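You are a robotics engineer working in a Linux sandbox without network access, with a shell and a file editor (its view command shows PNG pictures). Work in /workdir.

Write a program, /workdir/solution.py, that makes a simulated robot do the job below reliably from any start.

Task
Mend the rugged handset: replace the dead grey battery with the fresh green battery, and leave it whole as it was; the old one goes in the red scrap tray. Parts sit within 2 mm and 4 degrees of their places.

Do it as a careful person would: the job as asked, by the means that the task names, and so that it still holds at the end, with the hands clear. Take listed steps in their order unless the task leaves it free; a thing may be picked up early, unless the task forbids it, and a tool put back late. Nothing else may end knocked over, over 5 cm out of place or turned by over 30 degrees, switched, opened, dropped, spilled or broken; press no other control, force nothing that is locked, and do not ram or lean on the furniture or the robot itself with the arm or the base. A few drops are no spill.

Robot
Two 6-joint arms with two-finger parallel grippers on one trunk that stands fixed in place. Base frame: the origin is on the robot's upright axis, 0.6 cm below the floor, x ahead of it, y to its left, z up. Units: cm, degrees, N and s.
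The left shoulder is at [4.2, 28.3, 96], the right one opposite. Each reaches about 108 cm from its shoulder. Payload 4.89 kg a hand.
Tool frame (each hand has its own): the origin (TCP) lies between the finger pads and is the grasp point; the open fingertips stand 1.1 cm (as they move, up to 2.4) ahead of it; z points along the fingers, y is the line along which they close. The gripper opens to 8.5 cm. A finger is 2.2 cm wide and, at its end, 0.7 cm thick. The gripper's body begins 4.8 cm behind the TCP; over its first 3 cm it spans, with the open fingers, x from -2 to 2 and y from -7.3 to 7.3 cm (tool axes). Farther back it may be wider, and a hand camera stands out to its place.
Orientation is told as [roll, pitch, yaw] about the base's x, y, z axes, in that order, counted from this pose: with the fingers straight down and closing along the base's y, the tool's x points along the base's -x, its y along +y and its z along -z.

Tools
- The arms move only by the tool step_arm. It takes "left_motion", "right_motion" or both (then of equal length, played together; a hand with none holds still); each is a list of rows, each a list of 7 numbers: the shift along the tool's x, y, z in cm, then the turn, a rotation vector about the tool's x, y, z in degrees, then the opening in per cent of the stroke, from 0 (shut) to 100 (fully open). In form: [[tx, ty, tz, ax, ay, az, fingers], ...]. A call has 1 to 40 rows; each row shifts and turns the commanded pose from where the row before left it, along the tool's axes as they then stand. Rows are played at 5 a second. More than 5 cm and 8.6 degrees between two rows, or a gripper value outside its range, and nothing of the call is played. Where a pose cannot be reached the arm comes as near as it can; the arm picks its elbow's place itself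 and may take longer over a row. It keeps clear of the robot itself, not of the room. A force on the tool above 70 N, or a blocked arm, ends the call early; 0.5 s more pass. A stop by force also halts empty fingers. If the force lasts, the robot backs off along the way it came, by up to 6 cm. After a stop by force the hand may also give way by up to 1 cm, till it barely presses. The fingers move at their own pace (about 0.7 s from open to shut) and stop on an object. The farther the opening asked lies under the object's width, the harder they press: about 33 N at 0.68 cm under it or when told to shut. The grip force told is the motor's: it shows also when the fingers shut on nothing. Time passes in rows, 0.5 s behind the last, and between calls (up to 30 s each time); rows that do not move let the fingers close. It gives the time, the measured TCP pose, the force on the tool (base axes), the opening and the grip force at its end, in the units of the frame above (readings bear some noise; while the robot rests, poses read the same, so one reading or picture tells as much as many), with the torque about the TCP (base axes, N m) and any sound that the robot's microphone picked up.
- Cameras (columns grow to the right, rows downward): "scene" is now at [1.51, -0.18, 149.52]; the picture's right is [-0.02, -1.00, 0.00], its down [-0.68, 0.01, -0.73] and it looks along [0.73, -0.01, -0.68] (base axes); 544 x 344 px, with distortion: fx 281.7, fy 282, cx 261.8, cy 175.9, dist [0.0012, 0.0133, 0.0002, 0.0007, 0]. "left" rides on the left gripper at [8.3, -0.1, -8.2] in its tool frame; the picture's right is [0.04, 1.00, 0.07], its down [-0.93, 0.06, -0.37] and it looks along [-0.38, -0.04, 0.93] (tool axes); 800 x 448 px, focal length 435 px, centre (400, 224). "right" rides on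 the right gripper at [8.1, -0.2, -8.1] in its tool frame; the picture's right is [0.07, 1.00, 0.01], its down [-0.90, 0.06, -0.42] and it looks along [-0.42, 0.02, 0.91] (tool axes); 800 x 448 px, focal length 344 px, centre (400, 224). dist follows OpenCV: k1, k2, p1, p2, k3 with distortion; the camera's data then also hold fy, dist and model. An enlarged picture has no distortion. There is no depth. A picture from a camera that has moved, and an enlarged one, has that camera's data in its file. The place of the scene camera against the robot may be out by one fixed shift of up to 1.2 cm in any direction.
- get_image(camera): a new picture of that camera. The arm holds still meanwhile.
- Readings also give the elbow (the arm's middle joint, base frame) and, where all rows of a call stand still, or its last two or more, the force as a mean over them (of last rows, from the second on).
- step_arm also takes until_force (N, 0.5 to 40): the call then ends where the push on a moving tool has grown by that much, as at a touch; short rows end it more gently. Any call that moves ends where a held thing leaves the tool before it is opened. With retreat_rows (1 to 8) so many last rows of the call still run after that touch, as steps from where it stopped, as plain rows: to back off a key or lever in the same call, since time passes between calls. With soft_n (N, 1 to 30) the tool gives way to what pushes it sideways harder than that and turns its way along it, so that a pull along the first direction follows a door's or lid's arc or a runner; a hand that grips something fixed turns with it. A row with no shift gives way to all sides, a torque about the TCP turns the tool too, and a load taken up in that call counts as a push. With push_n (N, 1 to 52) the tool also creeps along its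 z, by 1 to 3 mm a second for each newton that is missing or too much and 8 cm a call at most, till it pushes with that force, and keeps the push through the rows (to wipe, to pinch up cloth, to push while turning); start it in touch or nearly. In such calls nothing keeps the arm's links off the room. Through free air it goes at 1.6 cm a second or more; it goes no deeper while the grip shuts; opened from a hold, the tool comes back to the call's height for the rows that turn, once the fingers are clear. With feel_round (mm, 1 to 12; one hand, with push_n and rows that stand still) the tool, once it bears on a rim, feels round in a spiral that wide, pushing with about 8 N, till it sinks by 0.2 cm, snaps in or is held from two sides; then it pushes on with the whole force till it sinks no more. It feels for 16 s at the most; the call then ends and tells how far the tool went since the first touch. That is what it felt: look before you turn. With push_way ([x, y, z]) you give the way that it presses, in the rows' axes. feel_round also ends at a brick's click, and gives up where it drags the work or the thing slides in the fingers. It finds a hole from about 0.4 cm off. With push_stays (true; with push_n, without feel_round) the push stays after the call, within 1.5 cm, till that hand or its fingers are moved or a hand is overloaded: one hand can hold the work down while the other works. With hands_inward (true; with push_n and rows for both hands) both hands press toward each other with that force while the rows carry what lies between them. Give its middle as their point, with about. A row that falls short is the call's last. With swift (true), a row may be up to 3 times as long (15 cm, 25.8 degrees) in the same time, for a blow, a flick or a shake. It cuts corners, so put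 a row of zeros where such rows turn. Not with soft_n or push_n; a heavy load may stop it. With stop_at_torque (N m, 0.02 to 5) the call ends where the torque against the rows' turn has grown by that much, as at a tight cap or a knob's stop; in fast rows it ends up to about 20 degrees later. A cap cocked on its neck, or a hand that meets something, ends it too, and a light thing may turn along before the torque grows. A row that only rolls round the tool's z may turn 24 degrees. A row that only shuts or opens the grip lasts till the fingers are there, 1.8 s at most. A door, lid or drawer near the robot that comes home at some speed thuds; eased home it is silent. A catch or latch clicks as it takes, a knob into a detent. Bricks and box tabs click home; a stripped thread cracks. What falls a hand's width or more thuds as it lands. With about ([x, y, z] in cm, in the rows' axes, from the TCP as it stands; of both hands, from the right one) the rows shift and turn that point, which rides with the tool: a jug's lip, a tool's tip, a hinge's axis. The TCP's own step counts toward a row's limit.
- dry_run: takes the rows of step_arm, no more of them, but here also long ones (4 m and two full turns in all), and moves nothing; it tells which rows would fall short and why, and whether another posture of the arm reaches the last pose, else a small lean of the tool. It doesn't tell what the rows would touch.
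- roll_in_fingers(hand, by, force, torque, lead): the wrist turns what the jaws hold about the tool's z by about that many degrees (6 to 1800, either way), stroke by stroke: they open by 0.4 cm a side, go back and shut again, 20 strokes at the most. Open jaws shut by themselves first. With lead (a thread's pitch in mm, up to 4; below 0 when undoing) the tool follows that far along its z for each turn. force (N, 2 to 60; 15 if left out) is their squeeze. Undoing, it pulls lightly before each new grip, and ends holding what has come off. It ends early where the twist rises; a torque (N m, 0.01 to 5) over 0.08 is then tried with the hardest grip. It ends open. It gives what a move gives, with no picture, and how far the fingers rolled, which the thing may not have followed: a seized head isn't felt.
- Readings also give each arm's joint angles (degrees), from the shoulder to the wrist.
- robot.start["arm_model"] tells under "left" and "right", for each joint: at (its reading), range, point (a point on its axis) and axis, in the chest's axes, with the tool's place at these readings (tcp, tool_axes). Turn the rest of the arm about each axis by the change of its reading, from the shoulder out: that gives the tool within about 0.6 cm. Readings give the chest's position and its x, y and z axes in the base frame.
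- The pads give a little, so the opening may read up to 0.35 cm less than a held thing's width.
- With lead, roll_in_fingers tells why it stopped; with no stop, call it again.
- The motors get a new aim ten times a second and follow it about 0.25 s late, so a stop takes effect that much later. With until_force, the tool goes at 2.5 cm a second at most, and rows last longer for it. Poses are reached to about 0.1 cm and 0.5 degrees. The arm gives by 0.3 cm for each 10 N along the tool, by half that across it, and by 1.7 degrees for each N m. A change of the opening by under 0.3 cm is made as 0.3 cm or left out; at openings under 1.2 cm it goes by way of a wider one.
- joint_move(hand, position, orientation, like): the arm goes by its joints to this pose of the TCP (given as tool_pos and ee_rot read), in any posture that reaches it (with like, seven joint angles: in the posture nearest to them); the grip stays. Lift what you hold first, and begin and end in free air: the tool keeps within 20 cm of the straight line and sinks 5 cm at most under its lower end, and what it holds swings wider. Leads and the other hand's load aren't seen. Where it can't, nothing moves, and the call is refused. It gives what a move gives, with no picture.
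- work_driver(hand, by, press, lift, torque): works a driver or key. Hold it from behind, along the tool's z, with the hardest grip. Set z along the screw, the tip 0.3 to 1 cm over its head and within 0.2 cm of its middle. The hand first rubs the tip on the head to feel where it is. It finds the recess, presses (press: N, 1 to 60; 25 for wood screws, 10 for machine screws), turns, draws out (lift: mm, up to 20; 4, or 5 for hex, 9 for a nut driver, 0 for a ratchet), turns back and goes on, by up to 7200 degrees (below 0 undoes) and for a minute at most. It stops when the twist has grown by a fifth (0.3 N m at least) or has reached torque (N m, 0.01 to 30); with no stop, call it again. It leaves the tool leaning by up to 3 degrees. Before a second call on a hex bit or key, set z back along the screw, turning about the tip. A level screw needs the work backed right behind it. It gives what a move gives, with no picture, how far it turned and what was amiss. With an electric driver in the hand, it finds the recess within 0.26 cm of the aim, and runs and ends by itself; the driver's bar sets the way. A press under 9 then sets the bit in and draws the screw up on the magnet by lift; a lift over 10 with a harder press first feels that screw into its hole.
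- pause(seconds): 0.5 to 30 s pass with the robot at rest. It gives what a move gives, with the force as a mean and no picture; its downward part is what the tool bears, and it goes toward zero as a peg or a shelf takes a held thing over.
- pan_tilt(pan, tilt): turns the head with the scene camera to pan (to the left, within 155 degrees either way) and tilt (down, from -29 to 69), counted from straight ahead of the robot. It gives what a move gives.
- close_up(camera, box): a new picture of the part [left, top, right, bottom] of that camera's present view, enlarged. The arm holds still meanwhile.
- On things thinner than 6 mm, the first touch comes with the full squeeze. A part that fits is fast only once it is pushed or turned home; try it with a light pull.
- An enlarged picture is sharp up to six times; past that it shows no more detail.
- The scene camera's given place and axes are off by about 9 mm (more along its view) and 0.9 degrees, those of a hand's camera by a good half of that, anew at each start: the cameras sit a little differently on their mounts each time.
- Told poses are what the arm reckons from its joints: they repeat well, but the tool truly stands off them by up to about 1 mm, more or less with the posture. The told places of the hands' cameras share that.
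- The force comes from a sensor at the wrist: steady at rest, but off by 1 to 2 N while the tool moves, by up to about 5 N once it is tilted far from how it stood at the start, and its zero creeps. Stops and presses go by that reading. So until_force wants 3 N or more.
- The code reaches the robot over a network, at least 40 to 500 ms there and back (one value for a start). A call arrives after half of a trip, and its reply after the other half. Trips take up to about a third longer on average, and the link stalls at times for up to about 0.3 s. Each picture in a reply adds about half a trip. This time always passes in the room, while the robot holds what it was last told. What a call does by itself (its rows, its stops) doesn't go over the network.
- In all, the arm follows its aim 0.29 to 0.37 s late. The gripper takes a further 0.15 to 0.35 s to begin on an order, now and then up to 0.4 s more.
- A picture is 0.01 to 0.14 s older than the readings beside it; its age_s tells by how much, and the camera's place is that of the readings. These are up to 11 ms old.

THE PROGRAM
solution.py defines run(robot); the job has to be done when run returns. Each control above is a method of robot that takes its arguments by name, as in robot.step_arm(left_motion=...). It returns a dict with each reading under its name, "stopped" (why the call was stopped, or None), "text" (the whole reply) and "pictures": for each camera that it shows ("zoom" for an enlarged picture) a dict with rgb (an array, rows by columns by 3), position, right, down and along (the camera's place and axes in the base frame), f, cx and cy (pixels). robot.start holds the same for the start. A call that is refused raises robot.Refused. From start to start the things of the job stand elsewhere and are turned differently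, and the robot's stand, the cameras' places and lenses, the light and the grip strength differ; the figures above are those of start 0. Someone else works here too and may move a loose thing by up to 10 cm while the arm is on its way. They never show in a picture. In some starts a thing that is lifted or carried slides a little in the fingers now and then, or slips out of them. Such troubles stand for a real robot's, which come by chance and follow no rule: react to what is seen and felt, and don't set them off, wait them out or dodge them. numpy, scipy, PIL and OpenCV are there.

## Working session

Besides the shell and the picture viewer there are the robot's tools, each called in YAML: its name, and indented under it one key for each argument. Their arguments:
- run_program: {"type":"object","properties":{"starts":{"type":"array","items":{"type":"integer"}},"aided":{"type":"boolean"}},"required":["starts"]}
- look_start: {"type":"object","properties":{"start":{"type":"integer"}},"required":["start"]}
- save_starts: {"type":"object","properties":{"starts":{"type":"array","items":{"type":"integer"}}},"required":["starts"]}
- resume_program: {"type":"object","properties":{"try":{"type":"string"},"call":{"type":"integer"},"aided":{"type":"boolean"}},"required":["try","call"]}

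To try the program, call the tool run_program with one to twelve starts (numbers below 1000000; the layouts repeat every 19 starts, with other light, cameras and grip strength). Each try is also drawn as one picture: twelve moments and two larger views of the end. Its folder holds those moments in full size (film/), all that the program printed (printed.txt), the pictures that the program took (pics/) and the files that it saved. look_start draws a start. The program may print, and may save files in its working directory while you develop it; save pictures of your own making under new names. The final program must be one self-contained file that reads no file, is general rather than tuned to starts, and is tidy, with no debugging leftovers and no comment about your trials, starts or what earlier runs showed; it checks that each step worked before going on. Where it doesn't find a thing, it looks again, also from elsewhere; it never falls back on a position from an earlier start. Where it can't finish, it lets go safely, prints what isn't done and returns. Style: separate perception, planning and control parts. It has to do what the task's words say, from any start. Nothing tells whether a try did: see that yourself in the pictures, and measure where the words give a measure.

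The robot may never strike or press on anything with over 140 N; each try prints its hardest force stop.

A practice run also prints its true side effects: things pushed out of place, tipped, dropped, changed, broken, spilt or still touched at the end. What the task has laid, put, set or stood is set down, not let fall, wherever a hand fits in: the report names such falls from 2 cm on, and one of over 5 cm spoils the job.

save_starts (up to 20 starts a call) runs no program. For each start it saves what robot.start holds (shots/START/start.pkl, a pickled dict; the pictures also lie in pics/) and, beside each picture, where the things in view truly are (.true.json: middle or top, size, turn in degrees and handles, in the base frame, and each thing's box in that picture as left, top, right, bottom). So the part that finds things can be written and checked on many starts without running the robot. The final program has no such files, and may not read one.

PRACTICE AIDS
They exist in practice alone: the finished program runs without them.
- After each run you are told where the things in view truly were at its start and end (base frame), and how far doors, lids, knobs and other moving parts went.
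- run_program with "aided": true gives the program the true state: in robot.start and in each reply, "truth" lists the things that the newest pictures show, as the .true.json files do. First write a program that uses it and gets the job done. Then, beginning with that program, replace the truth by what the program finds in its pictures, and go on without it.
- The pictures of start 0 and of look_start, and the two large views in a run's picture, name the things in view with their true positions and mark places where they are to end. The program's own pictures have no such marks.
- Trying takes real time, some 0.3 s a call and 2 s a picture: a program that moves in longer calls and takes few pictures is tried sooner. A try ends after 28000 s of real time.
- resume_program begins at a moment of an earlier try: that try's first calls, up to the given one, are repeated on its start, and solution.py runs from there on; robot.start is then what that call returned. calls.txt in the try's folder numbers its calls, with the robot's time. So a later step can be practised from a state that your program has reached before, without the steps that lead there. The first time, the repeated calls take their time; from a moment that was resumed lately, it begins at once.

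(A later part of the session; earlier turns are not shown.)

```bash
cd /workdir && cat src/50_job.py
```

```text
# ======================================================================================
# The job
# ======================================================================================

class Job:
    """The steps of the repair. Each does only what is left of it to do, so that all of them can
    be gone through again after a setback."""

    ATTEMPTS = 16

    def __init__(self, robot):
        self.head = Head(robot)
        self.arms = [Arm(robot, side) for side in ("left", "right")]
        self.setbacks = (Setback, robot.Refused)
        self.bench = self.hand = None
        self.bay_seen = False
        self.steps = {"find the handset, the fresh battery and the scrap tray": self.survey,
                      "take the cover off": self.remove_cover,
                      "put the dead battery in the scrap tray": self.scrap_dead_battery,
                      "lay the fresh battery in the handset": self.fit_fresh_battery,
                      "put the cover back on": self.refit_cover}
        self.undone = list(self.steps)

    def work(self):
        for attempt in range(self.ATTEMPTS):
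            try:
                if attempt and self.hand:
                    self.hand.recover()
                for number, step in enumerate(self.steps.values()):
                    self.undone = list(self.steps)[number:]
                    step()
                return
            except self.setbacks as setback:
                print(f"Setback: {setback}")
        raise Stuck("too many setbacks")

    def spot_handset(self):
        """The scene camera's overview of the bench, and the cover's pose if it had nominal size."""
        cover = make_cover(1.0)
        for view in self.head.views():
            for place in cover_candidates(view)[:4]:
                zoom = self.head.close_up(view, place, 16)
                pose = locate(zoom, cover, depth_planes(zoom, place, 0.24), 4)
                if pose is not None and tilt_of(pose) < 15:
                    return self.head.close_up(view, pose[:3, 3], 50), laid_flat(pose)
        raise Stuck("the handset is nowhere to be seen")

    @staticmethod
    def measure_handset(arm, rough):
        """Calibrate the hand's camera on the fitted cover; returns the cover's pose and scale."""
        cover, pose, own = rough.cover, rough.home, heading_of(rough.home)
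        side = np.sign(wrapped(own - rough.front))
        views, poses = [], []
        for heading, height in ((rough.front, 25), (rough.front - 60 * side, 10),
                                (rough.front + 20 * side, 9), (own, 16), (own, 8)):
            arm.sweep_to(viewpoint(pose[:3, 3], heading, height))
            view = arm.view()
            pose = locate(view, cover, [pose, *depth_planes(view, pose[:3, 3], 0.16 if views else 0.32)],
                          4 if views else 10)
            if pose is None:
                raise Setback("the hand's camera did not find the cover")
            views.append(view)
            poses.append(pose)
        correction, home, scale = calibrate(views, cover, poses)
        cover = make_cover(scale)
        rise = arm.touch_top(cover, home, 2.1) - cover.height / 2 - home[2, 3]
        arm.mount = arm.mount @ inverse(view.pose) @ raised(view.pose, rise) @ correction
        arm.move(raised(arm.pose, 2))
        return raised(home, rise), scale

    def map_bench(self):
        """Find the handset, choose the arm that suits its place, and measure it with that arm."""
        for arm in self.arms:
            arm.park()
            arm.grip(STROKE)
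        overview, spotted = self.spot_handset()
        rough = Bench(overview, spotted, 1.0)
        arm = min(self.arms, key=lambda candidate: candidate.reach.strain(rough))
        home, scale = self.measure_handset(arm, rough)
        overview.align(spotted[:3, 3], home[:3, 3])
        self.bench = Bench(overview, home, scale)
        self.hand = Hand(arm, self.bench)

    def survey(self):
        if self.bench is None:
            self.map_bench()
        if self.bench.fresh not in self.bench.places:
            self.hand.search(self.bench.fresh)
        if self.bench.tray is None:
            self.hand.search_tray()

    def remove_cover(self):
        bench, hand = self.bench, self.hand
        if bench.places[bench.cover][2, 3] > bench.mat.height + bench.cover.height:
            hand.pick(bench.cover)
            hand.pull_loose()
            hand.lay_aside()

    def scrap_dead_battery(self):
        bench, hand = self.bench, self.hand
        if bench.in_tray(bench.dead):
            return
        grasp = hand.approach(bench.dead)
        if not self.bay_seen and distance(bench.places[bench.dead], bench.bay) < 0.6:
            bench.bay = laid_flat(bench.places[bench.dead])
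        self.bay_seen = True
        hand.take(bench.dead, grasp)
        hand.pull_loose()
        hand.lay_in_tray()
        if not bench.in_tray(bench.dead):
            raise Setback("the dead battery does not lie in the scrap tray")

    def fit_fresh_battery(self):
        bench, hand = self.bench, self.hand

        def seated():
            return near(bench.places[bench.fresh], bench.bay, 0.25, 2.5)

        if seated():
            hand.inspect(bench.fresh)
        if not seated():
            hand.pick_square(bench.fresh)
            hand.insert(bench.bay, 0.15)
        if not seated():
            raise Setback("the fresh battery does not lie flat in its bay")

    def refit_cover(self):
        bench, hand = self.bench, self.hand
        hand.pick_square(bench.cover)
        hand.insert(bench.home, 0.28)
        hand.press_home(bench.cover, bench.home)
        if not near(bench.places[bench.cover], bench.home, 0.2, 2.5):
            raise Setback("the cover does not sit as it did")

    def leave(self):
        """Set down what is still held, and lift the hand clear of the bench."""
        hand = self.hand
        try:
            if hand and hand.holding():
                hand.arm.feel(raised(hand.arm.pose, -15), 0.3)
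                hand.let_go()
            for arm in [hand.arm] if hand else self.arms:
                arm.park()
        except self.setbacks as setback:
            print(f"The hand did not get all the way back: {setback}")


def run(robot):
    job = Job(robot)
    try:
        job.work()
        print("Done: the handset is whole with the fresh battery, and the dead one is in the tray.")
    except Exception as reason:
        print(f"Stopped: {reason}. Not done: {'; '.join(job.undone)}.")
    job.leave()
```

```bash
cd /workdir && cat src/20_perception.py
```

```text
# ======================================================================================
# Perception
# ======================================================================================

Fit = namedtuple("Fit", "pose support")
Sighted = namedtuple("Sighted", "points pixels normals weight lengthwise share")

# How far a fit may stray from its guess: along the part's x, y, z and about them.
ANY_POSE = (3.0, 3.0, 3.0, 30.0, 30.0, 30.0)
LEVEL_POSE = (3.0, 3.0, 3.0, 1e-4, 1e-4, 30.0)
HELD_POSE = (1.0, 0.3, 1.0, 1.0, 10.0, 3.0)

# The support from which a fit bears out a known pose, from which it is believed anywhere,
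# and from which no better one is sought.
PLAUSIBLE, LIKELY, CERTAIN = 0.45, 0.56, 0.8


def camera_pose(picture):
    axes = np.column_stack([picture[axis] for axis in ("right", "down", "along")])
    return rigid(Rotation.from_matrix(axes).as_matrix(), picture["position"])


class View:
    """A picture with the pose of its camera."""

    def __init__(self, picture, pose):
        self.rgb = np.float32(picture["rgb"])
        self.shape = np.array(self.rgb.shape[1::-1])
        self.focal = picture["f"]
        self.centre = np.array([picture["cx"], picture["cy"]])
        self.pose = pose

    def project(self, points):
        local = mapped(inverse(self.pose), points)
        return self.centre + self.focal * local[..., :2] / np.maximum(local[..., 2:], 0.1)

    def shows(self, pixels, border=0.0):
        return ((pixels >= border) & (pixels <= self.shape - 1 - border)).all(axis=-1)

    def density(self, point):
        """Pixels a cm at that point."""
        return self.focal / max((point - self.pose[:3, 3]) @ self.pose[:3, 2], 1.0)

    def align(self, seen, true):
        """Shift the camera so that its line of sight to a place passes through the true place."""
        eye = self.pose[:3, 3]
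        ray = unit(seen - eye)
        self.pose = shift(*(true - eye - ray * (ray @ (true - eye)))) @ self.pose

    def at_height(self, pixels, height):
        """Where the pixels' rays meet a level plane."""
        flat = (np.asarray(pixels, float) - self.centre) / self.focal
        rays = flat @ self.pose[:3, :2].T + self.pose[:3, 2]
        return self.pose[:3, 3] + rays * (height - self.pose[2, 3]) / np.minimum(rays[..., 2:], -0.05)

    def flattened(self, image, plane, half, density):
        """The image as it lies on a plane's x and y, `half` pixels to each side of its origin."""
        local = inverse(self.pose) @ plane @ shift(-half / density, -half / density)
        lens = np.array([[self.focal, 0, self.centre[0]], [0, self.focal, self.centre[1]], [0, 0, 1]])
        warp = lens @ (local[:3, [0, 1, 3]] / (density, density, 1))
        return cv2.warpPerspective(image, warp, (2 * half + 1, 2 * half + 1),
                                   flags=cv2.INTER_LINEAR | cv2.WARP_INVERSE_MAP)


def tint(rgb):
    """Colour without brightness."""
    return (rgb + 4) / (rgb.sum(axis=-1, keepdims=True) + 12)


def shows_print(view, pose):
    return mapped(inverse(pose), view.pose[:3, 3])[2] > 0


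def match_print(view, part, plane, radius, count=1):
    """The likeliest poses of a part that lies in a plane, near its origin: [(score, pose), ...]."""
    if not shows_print(view, plane):
        return []
    density = 5.0 if part.length < 9 else 4.0
    drawing, face = part.drawing(density), plane @ shift(z=part.height / 2)
    wanted = tint(drawing.mean(axis=(0, 1)))
    blur = max(0.3, 0.4 * view.density(face[:3, 3]) / density)
    image = cv2.GaussianBlur(view.rgb, (0, 0), blur)
    rows, columns = (side // 2 for side in drawing.shape[:2])
    half = int(radius * density) + columns + 2
    found = []
    for heading in np.arange(0, 360, 125 / columns):
        turn = level((0, 0, 0), heading)
        flat = view.flattened(image, face @ turn, half, density)
        colour = cv2.blur(flat, (2 * columns - 5, 2 * rows - 5))[rows:-rows, columns:-columns]
        score = cv2.matchTemplate(flat, drawing, cv2.TM_CCOEFF_NORMED)
        score -= np.maximum(np.abs(tint(colour) - wanted).sum(axis=2) - 0.2, 0)
        score[colour.sum(axis=2) < 20] = 0
        for _ in range(count):
            _, best, _, corner = cv2.minMaxLoc(score)
            offset = (np.add(corner, (columns, rows)) - half) / density
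            found.append((best, plane @ turn @ shift(*offset)))
            cv2.circle(score, corner, rows, 0, -1)
    return strongest(found, count, 2.0, 30)


def evidence(view, part, slack):
    """Maps that say where a part may be: eight of the edges of its colour within `slack` pixels,
    one for each direction, and a ninth of the colour itself."""
    rgb = cv2.GaussianBlur(view.rgb, (0, 0), 1.0)
    light, wanted = rgb.max(axis=2), tint(part.colour)
    alike = np.clip(2 - np.abs(tint(rgb) - wanted).sum(axis=2) / (0.1 + np.ptp(wanted) / 2), 0, 1)
    alike = np.float32(alike * np.clip(5 * light / np.median(light) - 3, 0, 1))
    across, down = (cv2.Sobel(np.log(rgb + 12), -1, *way) for way in ((1, 0), (0, 1)))
    slopes = np.float32([np.linalg.norm(np.cos(angle) * down - np.sin(angle) * across, axis=2)
                         for angle in np.arange(8) * np.pi / 8])
    edges = np.tanh(2 * np.maximum(slopes - 2.2 * np.roll(slopes, 4, axis=0) - 0.08, 0))
    edges *= cv2.dilate(alike, np.ones((5, 5)))
    spot = cv2.getStructuringElement(cv2.MORPH_ELLIPSE, (int(2 * slack) | 1,) * 2)
    edges = np.array([cv2.GaussianBlur(cv2.dilate(e, spot), (0, 0), slack / 2) for e in edges])
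    return np.array([*(edges - edges.mean(axis=0) / 2), 0.7 * alike])


def silhouettes(view, part, places, attitudes):
    """For a part at each place and attitude: pixels on its outline and inside it, and the map of
    evidence that each of them belongs to."""
    points, tangents, *faces = part.wireframe()
    places = places.reshape(-1, 1, 3)
    eyes = ((view.pose[:3, 3] - places) @ attitudes)[:, 0]
    visible = (eyes @ faces[0].T > 0) | (eyes @ faces[1].T > 0)
    outline = np.nonzero(visible)[1].reshape(len(attitudes), -1)
    inside = np.array(list(product((-0.35, 0, 0.35), (-0.3, 0.3), (0,)))) * part.size
    pixels, ahead, inner = (
        view.project(places + local @ attitudes.transpose(0, 2, 1))
        for local in (points[outline], (points + 0.01 * tangents)[outline], inside))
    directions = np.round(np.angle((ahead - pixels) @ (1, 1j)) * 8 / np.pi).astype(int) % 8
    return np.hstack([pixels, inner]), np.hstack([directions, np.full(inner.shape[:2], 8)])


def polished(views, maps, part, pose):
    """The score and pose at which ever smaller jiggles of a pose find the most evidence."""
    dice = np.random.default_rng(0)
    for spread in 0.7 ** np.arange(7):
        jiggles = np.r_[np.zeros((1, 6)), dice.normal(0, spread, (200, 6))]
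        places = pose[:3, 3] + jiggles[:, :3] * (0.2, 0.2, 0.5)
        attitudes = pose[:3, :3] @ Rotation.from_rotvec(0.15 * jiggles[:, 3:]).as_matrix()
        scores = 0
        for view, layers in zip(views, maps):
            pixels, layer = silhouettes(view, part, places, attitudes)
            columns, rows = np.clip(np.round(pixels), 0, view.shape - 1).astype(int).T
            scores += layers[layer.T, rows, columns].mean(axis=0)
        pose = rigid(attitudes[scores.argmax()], places[scores.argmax()])
    return scores.max(), pose


def match_shape(views, part, place, possible):
    """The likeliest poses of a part's bare shape round a place on the mat, in any attitude."""
    tilts = np.degrees(np.arccos(np.linspace(1, 0, 90)))
    every = np.array([spin(spin(UP * 137.5 * k) @ (tilt, 0, 0)) @ spin(UP * turn)
                      for (k, tilt), turn in product(enumerate(tilts), range(0, 180, 10))])
    density = 24 / part.length
    tile, border = round(3 * density), 22
    maps = [evidence(view, part, 0.8 * view.density(place) / density) for view in views]
    found = []
    for x, y, height in product((-9, -3, 3, 9), (-9, -3, 3, 9), (0.7, 1.8, 2.9, 4.0)):
        middle, scores = place + (x, y, height), 0
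        attitudes = every[np.abs(every[:, 2]) @ part.size / 2 < height + 0.7]
        for view, layers in zip(views, maps):
            flat = [100 * view.flattened(m, level(middle), tile + border, density) for m in layers]
            windows = sliding_window_view(np.int8(flat), (2 * tile + 1,) * 2, axis=(1, 2))
            pixels, layer = silhouettes(view, part, middle, attitudes)
            cells = np.round((view.at_height(pixels, middle[2]) - middle) * density) + border
            columns, rows, _ = np.clip(cells, 0, 2 * border).astype(int).T
            scores += windows[layer.T, rows, columns].sum(axis=0, dtype=np.int16)
        for k in np.argsort(-scores.max(axis=(1, 2)))[:20]:
            _, best, _, cell = cv2.minMaxLoc(scores[k])
            offset = np.subtract(cell, tile) / density
            found.append((best, shift(*offset) @ rigid(attitudes[k], middle)))
    maps = [evidence(view, part, 0.5 * view.density(place) / density) for view in views]
    rough = strongest(found, 30, 1.0, 18, possible)
    return strongest([polished(views, maps, part, pose) for _, pose in rough], 10, 0.4, 8)


def strongest(matches, count, length, angle, possible=lambda pose: True):
    """The best of the possible matches that differ by more than a length or an angle."""
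    kept = []
    for score, pose in sorted(matches, key=lambda match: -match[0]):
        if len(kept) == count:
            break
        if not any(near(pose, other, length, angle) for _, other in kept) and possible(pose):
            kept.append((score, pose))
    return kept


def visible_edges(part, eye):
    """The edges to look for from a point of the part's own frame. Of a side that is seen at a
    graze only one border counts: the outer one, or that of the plain underside."""
    rim, sights = part.rim, unit(eye - part.rim.points)
    facing = np.einsum("ij,ij->i", sights, rim.outward)
    broadside = np.abs(np.einsum("ij,ij->i", sights, rim.tangents)) < 0.95
    upper = (facing > 0.6) | ((facing <= 0) & (eye[2] > 0))
    lower = (facing > 0) | (eye[2] <= 0)
    edges = [part.print] if unit(eye)[2] > 0.4 else []
    for chosen, side in ((upper & broadside, 1), (lower & broadside, -1)):
        border = rim._replace(points=(rim.points - 0.06 * UP) * (1, 1, side))
        edges.append(Edges(*(field[chosen] for field in border)))
    if abs(unit(eye)[2]) < 0.6:
        edges.append(Edges(*(field[part.corners.outward @ unit(eye) > -0.5] for field in part.corners)))
    return Edges(*map(np.concatenate, zip(*edges)))


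def find_edges(view, part, pose, reach):
    """Search the picture across each edge of the part, up to `reach` to either side."""
    edges = visible_edges(part, mapped(inverse(pose), view.pose[:3, 3]))
    density = view.density(pose[:3, 3])
    span = max(reach * density, 2.0)
    shown = view.shows(view.project(mapped(pose, edges.points)), span + 2)
    if shown.sum() < 20:
        return None
    edges = Edges(*(field[shown] for field in edges))
    pixels, ahead, outside = (view.project(mapped(pose, edges.points + 0.01 * way))
                              for way in (0, edges.tangents, edges.outward))
    along = unit(ahead - pixels)
    normals = along[:, ::-1] * (1, -1)
    normals *= np.where(np.einsum("ij,ij->i", normals, outside - pixels) < 0, -1, 1)[:, None]

    steps = np.arange(-np.ceil(span) - 3, np.ceil(span) + 3.1, 0.5)
    lanes = np.linspace(-1, 1, 3) * max(1.0, 0.03 * density)
    grid = pixels[:, None] + normals[:, None] * steps[:, None]
    profile = np.mean([cv2.remap(view.rgb, np.float32(grid + along[:, None] * lane), None,
                                 cv2.INTER_LINEAR, borderMode=cv2.BORDER_REPLICATE)
                       for lane in lanes], axis=0)
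    slope = 2 * gaussian_filter1d(profile, 1.8, axis=1, order=1, mode="nearest")
    response = np.where(edges.contrast.any(axis=1)[:, None],
                        np.einsum("ijk,ik->ij", slope, edges.contrast), np.linalg.norm(slope, axis=2))
    floor = 1.2 + 0.012 * np.linalg.norm(profile, axis=2)
    peaks = (response >= np.roll(response, 1, 1)) & (response > np.roll(response, -1, 1))
    peaks &= (response > floor) & (np.abs(steps) <= span)
    merit = np.where(peaks, np.sqrt(np.abs(response)) * np.exp(-0.7 * (steps / span) ** 2), 0)
    best = np.clip(merit.argmax(axis=1), 1, len(steps) - 2)
    low, top, high = (response[np.arange(len(best)), best + d] for d in (-1, 0, 1))
    offsets = steps[best] + 0.25 * np.clip((high - low) / (2 * top - low - high + 1e-6), -1, 1)
    return Sighted(edges.points, pixels + normals * offsets[:, None], normals / density,
                   edges.weight * peaks.any(axis=1), np.abs(edges.tangents[:, 0]) > 0.7, shown.mean())


def misfit(view, sighted, pose, growth=1.0):
    """How far the part's edges lie from those found in the picture."""
    pixels = view.project(mapped(pose, sighted.points * growth))
    return np.einsum("ij,ij->i", pixels - sighted.pixels, sighted.normals)


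def solve(errors, start, weight, spread, leeway):
    """Robust Gauss-Newton steps on `errors`, with a pull toward zero set by `leeway`."""
    state = np.array(start, float)
    for _ in range(4):
        error = errors(state)
        slopes = np.column_stack([(errors(state + step) - error) / 1e-4
                                  for step in np.eye(len(state)) * 1e-4])
        trust = weight / (1 + (error / spread) ** 2) / 0.1 ** 2
        pull = 1 / np.square(leeway)
        state -= np.linalg.solve(slopes.T * trust @ slopes + np.diag(pull),
                                 slopes.T * trust @ error + pull * state)
    return state


def looks_like(view, part, pose):
    """Whether the picture has the part's colour there and, for its underside, no print."""
    face = pose @ shift(z=part.height * (shows_print(view, pose) - 0.5))
    patch = view.flattened(view.rgb, face, 10, 28 / part.width)
    shade = np.log(patch.sum(axis=2) + 30)
    plain = np.abs(shade - cv2.blur(shade, (9, 9))).mean() < 0.06
    return (part.greenness[0] < tint(patch.mean(axis=(0, 1)))[1] < part.greenness[1]
            and (plain or shows_print(view, pose)))


def support(view, part, pose, sighted, errors):
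    """The share of the part's edges that lie on one in the picture. Lengthwise and crosswise
    edges count apart, so that a mere stripe earns little."""
    close = (np.abs(errors) < max(0.03, 0.7 / view.density(pose[:3, 3]))) & (sighted.weight > 0)
    shares = [close[kind].sum() / max(kind.sum(), 1)
              for kind in (sighted.lengthwise, ~sighted.lengthwise)]
    return (min(close.mean(), min(shares) + 0.3) * min(1.0, 3 * sighted.share)
            * looks_like(view, part, pose))


def refine(views, part, guess, leeway, reaches=(0.3, 0.2, 0.12, 0.07)):
    """Draw a guessed pose onto the edges of pictures, each of which may be a little out of place."""
    def seen_by(k, state):
        return shift(*views[k].pose[:3, :2] @ state[6 + 2 * k:8 + 2 * k]) @ nudged(guess, state)

    def errors(state):
        return [misfit(views[k], sighted, seen_by(k, state)) for k, sighted in sightings.items()]

    state = np.zeros(6 + 2 * len(views))
    for reach in reaches:
        found = (find_edges(view, part, seen_by(k, state), reach) for k, view in enumerate(views))
        sightings = {k: sighted for k, sighted in enumerate(found) if sighted}
        if not sightings:
            return Fit(guess, 0.0)
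        weight = np.concatenate([sighted.weight for sighted in sightings.values()])
        state = solve(lambda trial: np.concatenate(errors(trial)), state, weight, reach / 4,
                      (*leeway, *[0.03] * 2 * len(views)))
    pose = nudged(guess, state)
    return Fit(pose, np.mean([support(views[k], part, pose, sighted, error)
                              for (k, sighted), error in zip(sightings.items(), errors(state))]))


def best_fit(fits):
    """The best of a series of fits; its pose is None if none is to be believed."""
    best = Fit(None, LIKELY)
    for fit in fits:
        if fit.support > best.support + 0.02:
            best = fit
        if best.support > CERTAIN:
            break
    return best


def settled(views, part, fit):
    """The fit's pose, or that of the part lying flat where the pictures bear this out as well."""
    if fit.pose is None:
        return None
    flat = laid_flat(fit.pose)
    if abs(fit.pose[2, 2]) > 0.97:
        rival = refine(views, part, flat, LEVEL_POSE)
        if rival.support > fit.support - 0.04:
            return rival.pose
    return flat if near(fit.pose, flat, 1, 3) else fit.pose


def locate(view, part, planes, radius):
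    """The pose of a part that lies about in one of the planes, near its origin, or None."""
    def guesses():
        yield from planes
        matches = [match for plane in planes for match in match_print(view, part, plane, radius, 2)]
        yield from (pose for _, pose in strongest(matches, 5, 0.1, 1))

    fit = best_fit(refine([view], part, guess, ANY_POSE) for guess in guesses())
    return settled([view], part, fit)


def relocate(view, part, expected):
    """The pose of a part that may have been moved a little, or be partly hidden; or None."""
    pose = locate(view, part, [expected, expected @ FLIP], 10)
    if pose is None:
        fit = refine([view], part, expected, ANY_POSE)
        if fit.support > PLAUSIBLE and near(fit.pose, expected, 0.6, 6):
            return settled([view], part, fit)
    return pose


def locate_fallen(views, part, place, possible):
    """The pose of a part that lies anyhow round a place on the mat, or None."""
    def guesses():
        for view in views:
            plane = level(place + UP * part.height / 2)
            yield from (pose for _, pose in match_print(view, part, plane, 20))
        for _, pose in match_shape(views, part, place, possible):
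            for face, turn in product((np.eye(4), FLIP), (0, 180)):
                yield pose @ face @ level((0, 0, 0), turn)

    reaches = (0.55, 0.4, 0.3, 0.2, 0.12, 0.07)
    fits = (refine(views, part, guess, ANY_POSE, reaches) for guess in guesses())
    return settled(views, part, best_fit(fit for fit in fits if possible(fit.pose)))


def locate_held(view, part, guess):
    """The pose of a part that may have slid or swung between the pads."""
    slips = sorted(product((0, -0.35, 0.35, -0.8, 0.8), (0, -0.4, -0.8, 0.4), (0, -8, 8, -18, 18)),
                   key=lambda slip: 1.5 * abs(slip[0]) + abs(slip[1]) + abs(slip[2]) / 12)
    return best_fit(refine([view], part, nudged(guess, (x, 0, z, 0, pitch, 0)), HELD_POSE)
                    for x, z, pitch in slips[:40]).pose


def calibrate(views, part, poses):
    """From one hand's views of a level part, each with the pose that it shows there:
    the correction of the camera's mount, the part's true pose, and its size against the model."""
    pairs = [(view, find_edges(view, part, pose, 0.07)) for view, pose in zip(views, poses)]
    guess = level(poses[-1][:3, 3], heading_of(poses[-1]))

    def errors(state):
        undo, pose = inverse(nudged(np.eye(4), state[:6])), nudged(guess, state[6:12])
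        return np.concatenate([misfit(view, sighted, view.pose @ undo @ inverse(view.pose) @ pose,
                                      1 + state[12]) for view, sighted in pairs])

    leeway = (0.2, 0.2, 0.2, 0.2, 0.2, 0.2, *LEVEL_POSE, 0.1)
    weight = np.concatenate([sighted.weight for _, sighted in pairs])
    state = np.zeros(13)
    for spread in (5.0, 0.3, 0.05):
        state = solve(errors, state, weight, spread, leeway)
    return nudged(np.eye(4), state[:6]), nudged(guess, state[6:12]), 1 + state[12]
```

```bash
cd /workdir && cat src/21_survey.py; cat tools/build.sh tools/edit.py tools/brief.sh; cat dev/trace.py
```

```text
def depth_planes(view, place, spread):
    """Level planes along the line of sight through a place of uncertain distance."""
    sight = place - view.pose[:3, 3]
    return [level(place + sight * share) for share in np.arange(-spread, spread + 0.01, 0.08)]


def coloured(view, hue, spread, saturation):
    hues, saturations, values = cv2.split(
        cv2.cvtColor(cv2.GaussianBlur(view.rgb, (0, 0), 0.8), cv2.COLOR_RGB2HSV))
    return np.uint8((np.abs(wrapped(hues - hue)) < spread) & (saturations > saturation) & (values > 20))


def green(view):
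    return coloured(view, 150, 45, 0.25)


def red(view):
    return coloured(view, 356, 24, 0.47)


def cleaned(mask, gap, speck):
    """The mask with narrow gaps filled and thin things wiped away."""
    mask = cv2.morphologyEx(np.uint8(mask), cv2.MORPH_CLOSE, np.ones((gap | 1,) * 2, np.uint8))
    return cv2.morphologyEx(mask, cv2.MORPH_OPEN, np.ones((speck | 1,) * 2, np.uint8))


def cover_candidates(view):
    """Where the cover would be if it were one of the yellow patches amid green, likeliest first."""
    greenery = green(view)
    _, _, stats, centres = cv2.connectedComponentsWithStats(cleaned(coloured(view, 48, 22, 0.45), 3, 1))
    found = []
    for area, centre in zip(stats[1:, cv2.CC_STAT_AREA], centres[1:]):
        side = int(4 * np.sqrt(area))
        share = cv2.getRectSubPix(greenery, (side, side), tuple(centre)).mean()
        ray = view.pose[:3, :3] @ np.r_[(centre - view.centre) / view.focal, 1]
        depth = view.focal * np.sqrt(COVER_AREA * max(-ray[2], 0) / area)
        if share > 0.25 and 40 < depth < 170:
            found.append((share, view.pose[:3, 3] + ray * depth))
    return [place for _, place in sorted(found, key=lambda item: -item[0])]


def locate_tray(view, mat_height):
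    """The pose of the scrap tray's middle, with x along its short side, or None."""
    outlines, _ = cv2.findContours(cleaned(red(view), 5, 3), cv2.RETR_EXTERNAL, cv2.CHAIN_APPROX_SIMPLE)
    for hull in sorted(map(cv2.convexHull, outlines), key=cv2.contourArea, reverse=True)[:4]:
        area, footprint = cv2.intersectConvexConvex(*(
            np.float32(view.at_height(hull[:, 0], mat_height + z)[:, :2]) for z in (0, TRAY_SIZE[2])))
        if area < 25:
            continue
        centre, sides, heading = cv2.minAreaRect(footprint)
        unseen = TRAY_SIZE[:2] - sorted(sides)
        if unseen.min() < -3:
            continue
        # What is not seen of it lies beyond the picture's border or behind the fingers.
        seen = level((*centre, mat_height + TRAY_SIZE[2] / 2), heading + 90 * (sides[0] > sides[1]))
        return max((seen @ shift(*np.maximum(unseen - 0.3, 0) * way) for way in product((-0.5, 0.5), repeat=2)),
                   key=lambda pose: np.linalg.norm(view.project(pose[:3, 3]) / view.shape - (0.5, 0.35)))
    return None


class Mat:
    """The work mat and what stands behind it, on a plane whose origin lies under the handset
    and whose y points away from the robot."""

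    DENSITY, HALF = 2, 100

    def __init__(self, view, plane):
        self.plane, self.height = plane, plane[2, 3]
        self.ticks = np.arange(-self.HALF, self.HALF + 1) / self.DENSITY
        self.cells = np.dstack(np.meshgrid(self.ticks, self.ticks, 0))
        rgb, greenery, colourful = (view.flattened(image, plane, self.HALF, self.DENSITY) for image in (
            cv2.GaussianBlur(view.rgb, (0, 0), 1.0), green(view), coloured(view, 0, 180, 0.25)))

        nearby = (np.linalg.norm(self.cells, axis=2) < 16) & (greenery > 0)
        alike = np.abs(tint(rgb) - np.median(tint(rgb[nearby]), axis=0)).sum(axis=2) < 0.15
        _, patches = cv2.connectedComponents(cleaned(alike & greenery, 3, 3))
        bare = np.uint8(np.isin(patches, patches[nearby]) & (patches > 0))
        self.margins = cv2.distanceTransform(bare, cv2.DIST_L2, 5) / self.DENSITY

        shade = rgb.max(axis=2)
        shade /= np.median(shade[(cv2.dilate(bare, np.ones((9, 9))) > 0) & (bare == 0)])
        flat = cv2.dilate(greenery | (colourful & (shade > 0.6)), np.ones((6, 5))) > 0
        busy = cv2.morphologyEx(shade, cv2.MORPH_GRADIENT, np.ones((3, 1))) > 0.09
        tall = (busy | (shade < 0.6) | (shade > 1.3)) & ~flat
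        self.tall = cv2.dilate(np.uint8(tall), np.ones((1, 9))) > 0

    def margin(self, points):
        """How much bare mat there is round the points."""
        cells = np.round(mapped(inverse(self.plane), points)[:, :2] * self.DENSITY) + self.HALF
        columns, rows = np.clip(cells, 0, 2 * self.HALF).astype(int).T
        return self.margins[rows, columns].min()

    def bare_places(self):
        return mapped(self.plane, self.cells[::3, ::3][self.margins[::3, ::3] > 3])

    def backdrop(self):
        """Leaning boxes that stand for the leaflet and whatever else is behind the handset."""
        ends = (self.tall & (self.cells[..., 1] > 6)) | (self.cells[..., 1] > 22)
        return [Box(nudged(self.plane, (x, y - 0.5, 0, -BACKDROP_LEAN, 0, 0)) @ shift(0, 10, 17), (3, 20, 34))
                for x, y in zip(self.ticks[::6], self.ticks[ends.argmax(axis=0)][::6])]


#!/bin/bash
# usage: build.sh [extra dev files]
cd /workdir; cat src/*.py "$@" > solution.py; python3 -c "import ast;ast.parse(open('solution.py').read())"; wc -l solution.py
def sub(path, old, new):
    s=open(path).read(); assert s.count(old)==1,(path,old,s.count(old)); open(path,'w').write(s.replace(old,new))
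def between(path, start, end, new):
    s=open(path).read(); a=s.index(start); b=s.index(end,a); open(path,'w').write(s[:a]+new+s[b:])
H='src/00_head.py'; M='src/10_parts.py'; P='src/20_perception.py'; S='src/21_survey.py'; L='src/30_planning.py'; C='src/40_control.py'; J='src/50_job.py'
#!/bin/bash
# condensed log
grep -v -E "get_image|> confirm|< confirm True|< approach|< lower True" "$1/debug.txt" | sed -e 's/the force on the tool changed by as much.*/TOUCH/' -e 's/; the commanded pose.*//' -e 's/ cpu .*//' -e 's/ j7 [-0-9.]*//' | cut -c1-170


# ---- development wrapper
import builtins, time, traceback, pickle
np.set_printoptions(precision=2, suppress=True, linewidth=200)
_LOG = open('debug.txt', 'w')
def dbg(*a): builtins.print(*a, file=_LOG, flush=True)
def print(*a): builtins.print(*a); dbg('PRINT', *a)
def _fmt(x):
    if isinstance(x, np.ndarray) and x.shape == (4, 4): return '<%s h%.1f t%.1f>' % (x[:3, 3], heading_of(x), tilt_of(x))
    if isinstance(x, Part): return x.name
    if isinstance(x, Grasp): return 'Grasp(%s w%.2f %s)' % (_fmt(x.hold), x.width, x.grade)
    if isinstance(x, (float, np.floating)): return '%.3f' % x
    if isinstance(x, tuple): return '(' + ', '.join(map(_fmt, x)) + ')'
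    if isinstance(x, (int, bool, str, np.bool_)) or x is None: return str(x)
    return '.'
def _wrap(owner, name, before=True):
    f = getattr(owner, name) if owner else globals()[name]
    def g(*a, **k):
        if before: dbg('>', name, *[s for s in map(_fmt, a) if s != '.'])
        t = time.process_time(); r = f(*a, **k)
        if r is not None or not before: dbg('  <', name, _fmt(r), 'cpu %.1f' % (time.process_time() - t))
        return r
    if owner: setattr(owner, name, g)
    else: globals()[name] = g
for _n in 'search search_tray confirm approach take pull_loose lower let_go lay_aside lay_in_tray insert press_home recover inspect'.split():
    if hasattr(Hand, _n): _wrap(Hand, _n)
for _n in 'survey remove_cover scrap_dead_battery fit_fresh_battery refit_cover leave'.split(): _wrap(Job, _n)
_wrap(Arm, 'touch_top'); _wrap(Reach, 'strain', False)
_wrap(Hand, 'choose_grasp', False)
for _n in 'locate_tray plan_spot plan_tray_spot calibrate'.split(): _wrap(None, _n, False)
_best = best_fit
def best_fit(fits):
    seen = []
    def it():
        for f in fits: seen.append(f.support); yield f
    r = _best(it()); dbg('  fit', _fmt(r.pose), 'support %.2f of %d' % (max(seen, default=0), len(seen))); return r
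class _Robot:
    hook = None
    def __init__(s, r): s.r = r; s.start = r.start; s.Refused = r.Refused; s.n = 0; s.known = {}; s.time = 0
    def __getattr__(s, name):
        def call(**k):
            r = getattr(s.r, name)(**k); s.n += 1
            if name == 'step_arm':
                h = 'left' if 'left_motion' in k else 'right'; s.time = r['time']
                extra = [x[:110] for x in r['text'].split('\n') if not x.startswith(('time', 'left_', 'right_', 'chest', 'head', 'left joints', 'right joints'))]
                dbg('   #%d %.1f' % (s.n, r['time']), h[0], len(k[h + '_motion']), 'feel' if 'until_force' in k else '', r[h + '_tool_pos'], r[h + '_ee_rot'], 'F', r[h + '_force'], 'w', r[h + '_gripper_width'], 'j7', r[h + '_joint angles'][6], *extra)
            else: dbg('   #%d' % s.n, name, k.get('camera', k))
            for t in r.get('truth') or []:
                if 'batter' in t['name'] or 'scrap' in t['name']:
                    v = (t['centre'], t['yaw'], t['tilt'])
                    if s.known.get(t['name']) != v: s.known[t['name']] = v; dbg('          TRUE', t['name'], *v)
            return r
        return call
_view = Arm.view
_VIEWS = {}
def _v(self):
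    v = _view(self); _VIEWS[self.robot.n] = (v.pose, self.pose, v.focal); return v
Arm.view = _v
_work = Job.work
def _w(self):
    try: _work(self)
    except Stuck: raise
    except Exception: print(traceback.format_exc()); raise
Job.work = _w
_run = run
def run(robot):
    r = _Robot(robot)
    try: _run(r)
    except Exception: print(traceback.format_exc())
    pickle.dump(_VIEWS, open('views.pkl', 'wb'))
    print('calls', r.n, 'time', r.time)
_check = Hand.check_load
def _c(self):
    old = self.grasp.hold; r = _check(self); d = inverse(old) @ self.grasp.hold
    dbg('  HOLD', self.load.name, d[:3, 3], spin_vector(d), 'SLID' if not near(old, self.grasp.hold, 0.25, 3) else ''); return r
Hand.check_load = _c
```

```bash
cd /workdir && ls runs | tail -12; ls runs/022_start53; cat runs/022_start53/printed.txt | head -40; grep -n "fell short" runs/022_start53/debug.txt | head -3
```

```text
021_start50
021_start51
021_start54
021_start56
022_start38
022_start39
022_start43
022_start47
022_start50
022_start52
022_start53
022_start55
calls.txt
debug.txt
film
film.png
pics
printed.txt
solution.py
views.pkl
Stopped: too many setbacks. Not done: lay the fresh battery in the handset; put the cover back on.
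The hand did not get all the way back: the arm fell short of its goal
slip d0 d0 f24 [arm fell short of its goal] [arm fell short of its goal] [arm fell short of its goal] [arm fell short of its goal] [arm fell short of its goal] [arm fell short of its goal] [arm fell short of its goal] [arm fell short of its goal] [arm fell short of its goal] [arm fell short of its goal] [arm fell short of its goal] [arm fell short of its goal] [arm fell short of its goal]
286:PRINT Setback: the arm fell short of its goal
289:PRINT Setback: the arm fell short of its goal
292:PRINT Setback: the arm fell short of its goal
```

```bash
cd /workdir && sed -n 255,296p runs/022_start53/debug.txt | cut -c1-260; tail -30 runs/022_start53/calls.txt | cut -c1-250
```

```text
   #112 get_image left
  fit <[ 29.82 -24.68  76.04] h-95.3 t0.7> support 0.92 of 1
  HOLD fresh battery [-0.    0.04  0.2 ] [-0.31 -0.66  0.06] 
   #113 236.1 l 2 feel [29.74, -24.85, 76.31] [-0.5, 0.3, 174.6] F [-0.3, 0.4, -1.2] w 6.37 j7 -125.6
          TRUE fresh green battery [29.8, -24.8, 75.2] -95.0 0
   #114 get_image left
  fit <[ 29.77 -24.81  75.15] h-95.4 t0.3> support 0.88 of 1
  HOLD fresh battery [-0.03 -0.02  0.04] [-0.29  0.34 -0.1 ] 
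   #115 238.2 l 4 feel [29.81, -24.73, 75.69] [-0.3, 0.8, 175.2] F [0.2, 0.5, -0.2] w 6.37 j7 -125.1
          TRUE fresh green battery [29.8, -24.7, 74.5] -95.0 1
   #116 get_image left
  fit <[ 29.86 -24.74  74.49] h-94.8 t0.5> support 0.95 of 1
  HOLD fresh battery [ 0.05  0.02 -0.04] [ 0.21 -0.27  0.01] 
   #117 241.3 l 15 feel [29.75, -24.74, 75.11] [-0.2, 0.2, 175.1] F [0.4, 1.3, 0.4] w 6.37 j7 -125.3 stopped in row 10 (left hand): the force on the tool changed by as much as was asked; the commanded pose now l
          TRUE fresh green battery [29.8, -24.7, 74.0] -95.0 0
   #118 get_image left
  fit <[ 29.74 -24.76  73.92] h-94.8 t0.5> support 0.93 of 1
  HOLD fresh battery [ 0.01 -0.05  0.01] [ 0.09 -0.08  0.08] 
  < lower True cpu 0.1
> let_go
   #119 243.4 l 2  [29.75, -24.74, 75.11] [-0.2, 0.2, 175.1] F [0.2, 0.9, -0.1] w 7.46 j7 -125.3
          TRUE fresh green battery [29.8, -24.7, 73.7] -95.0 0
   #120 245.5 l 6  [28.1, -24.69, 83.14] [-0.6, 0.4, 175.1] F [0.2, 0.5, -0.3] w 7.46 j7 -124.0
> confirm fresh battery
   #121 get_image left
  fit <[ 29.74 -24.74  73.59] h-94.9 t0.6> support 0.96 of 1
  < confirm True cpu 0.0
> approach fresh battery
  < choose_grasp Grasp(<[0.   0.   1.81] h0.0 t180.0> w4.24 3) cpu 0.0
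   #122 247.8 l 2  [28.11, -24.69, 83.12] [-0.6, 0.4, 175.1] F [0.1, 0.7, -0.3] w 5.25 j7 -124.0
   #123 254.6 l 37  [29.39, -23.69, 83.37] [0.0, 0.0, 2.9] F [-0.2, 0.9, 0.0] w 5.25 j7 62.2 left hand out of reach, approached as far as the arm can: row 27 (row 27: the arm would meet the other arm; sh
PRINT Setback: the arm fell short of its goal
> recover
   #124 255.7 l 6  [29.39, -23.69, 83.36] [0.0, 0.0, 2.8] F [-0.3, 0.7, -0.2] w 5.25 j7 62.2 left hand out of reach, approached as far as the arm can: row 1 (row 1: the arm would meet the other arm; shor
PRINT Setback: the arm fell short of its goal
> recover
   #125 256.8 l 6  [29.39, -23.69, 83.36] [0.0, 0.0, 2.8] F [-0.4, 0.9, -0.2] w 5.25 j7 62.2 left hand out of reach, approached as far as the arm can: row 1 (row 1: the arm would meet the other arm; shor
PRINT Setback: the arm fell short of its goal
> recover
   #126 257.9 l 6  [29.39, -23.69, 83.36] [0.0, 0.0, 2.8] F [-0.2, 0.7, -0.2] w 5.25 j7 62.2 left hand out of reach, approached as far as the arm can: row 1 (row 1: the arm would meet the other arm; shor
PRINT Setback: the arm fell short of its goal
> recover
107 223.0 s step_arm
108 227.3 s step_arm
109 228.7 s step_arm
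110 231.3 s step_arm
111 234.3 s step_arm
112 234.6 s get_image
113 236.1 s step_arm
114 236.3 s get_image
115 238.2 s step_arm
116 238.4 s get_image
117 241.3 s step_arm
118 241.5 s get_image
119 243.4 s step_arm
120 245.5 s step_arm
121 245.7 s get_image
122 247.8 s step_arm
123 254.6 s step_arm
124 255.7 s step_arm
125 256.8 s step_arm
126 257.9 s step_arm
127 259.1 s step_arm
128 260.2 s step_arm
129 261.3 s step_arm
130 262.5 s step_arm
131 263.7 s step_arm
132 264.8 s step_arm
133 265.9 s step_arm
134 267.1 s step_arm
135 268.2 s step_arm
136 269.3 s step_arm
```

View /workdir/runs/022_start53/film.png

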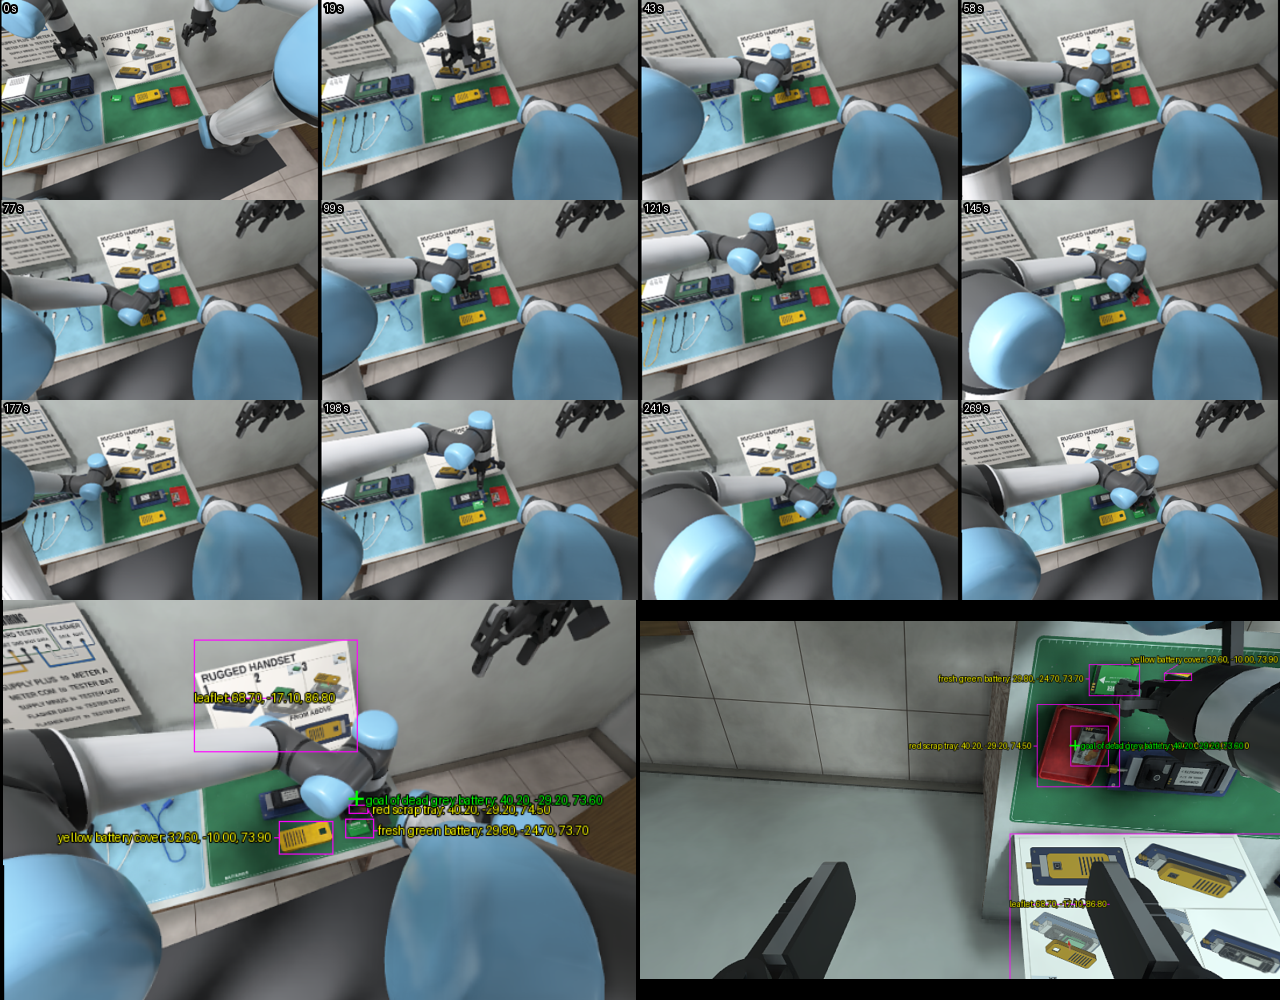

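```bash
cd /workdir && grep -h "out of reach" runs/*/debug.txt | sed -e 's/.*(row [0-9]*: //' | cut -c1-40 | sort | uniq -c; grep -l "out of reach" runs/*/debug.txt | tr '\n' ' '; ls shots | tr '\n' ' '; ls shots/0 shots/0/pics
```

```text
      1 PRINT Stopped: the cover is out of reach
      1 go 85.0 [52.22, 14.47, 86.85] [0.0, 0.3,
      1 joint 3 at its end (1 is at the shoul
      1 the arm would meet the other arm; sh
     13 the arm would meet the other arm; shor
runs/006_start12/debug.txt runs/015_start1/debug.txt runs/019_start29/debug.txt runs/022_start53/debug.txt 0 1 10 11 12 13 14 15 16 17 18 19 2 20 21 22 23 24 25 26 27 28 29 3 30 31 32 33 34 35 36 37 38 4 5 57 6 7 8 9 shots/0:
pics
start.pkl

shots/0/pics:
000_left.json
000_left.png
000_left.true.json
000_right.json
000_right.png
000_right.true.json
000_scene.json
000_scene.png
000_scene.true.json
```

```bash
cd /workdir && grep -h "out of reach" runs/015_start1/debug.txt runs/019_start29/debug.txt | cut -c1-300; python3 - <<'E'
import cv2,numpy as np
ims=[cv2.resize(cv2.imread(f'shots/{k}/pics/000_scene.png'),(384,243),interpolation=cv2.INTER_AREA) for k in range(20)]
cv2.imwrite('tmp/sheet.png',np.vstack([np.hstack(ims[i:i+4]) for i in range(0,20,4)]))
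E
```

```text
   #136 252.2 r 10  [51.02, 28.86, 83.18] [2.9, 21.9, 103.2] F [-1.1, -1.1, -1.4] w 4.89 j7 -47.8 right hand out of reach, approached as far as the arm can: row 6 (row 6: joint 3 at its end (1 is at the shoul
PRINT Stopped: the cover is out of reach. Not done: take the cover off; put the dead battery in the scrap tray; lay the fresh battery in the handset; put the cover back on.
```

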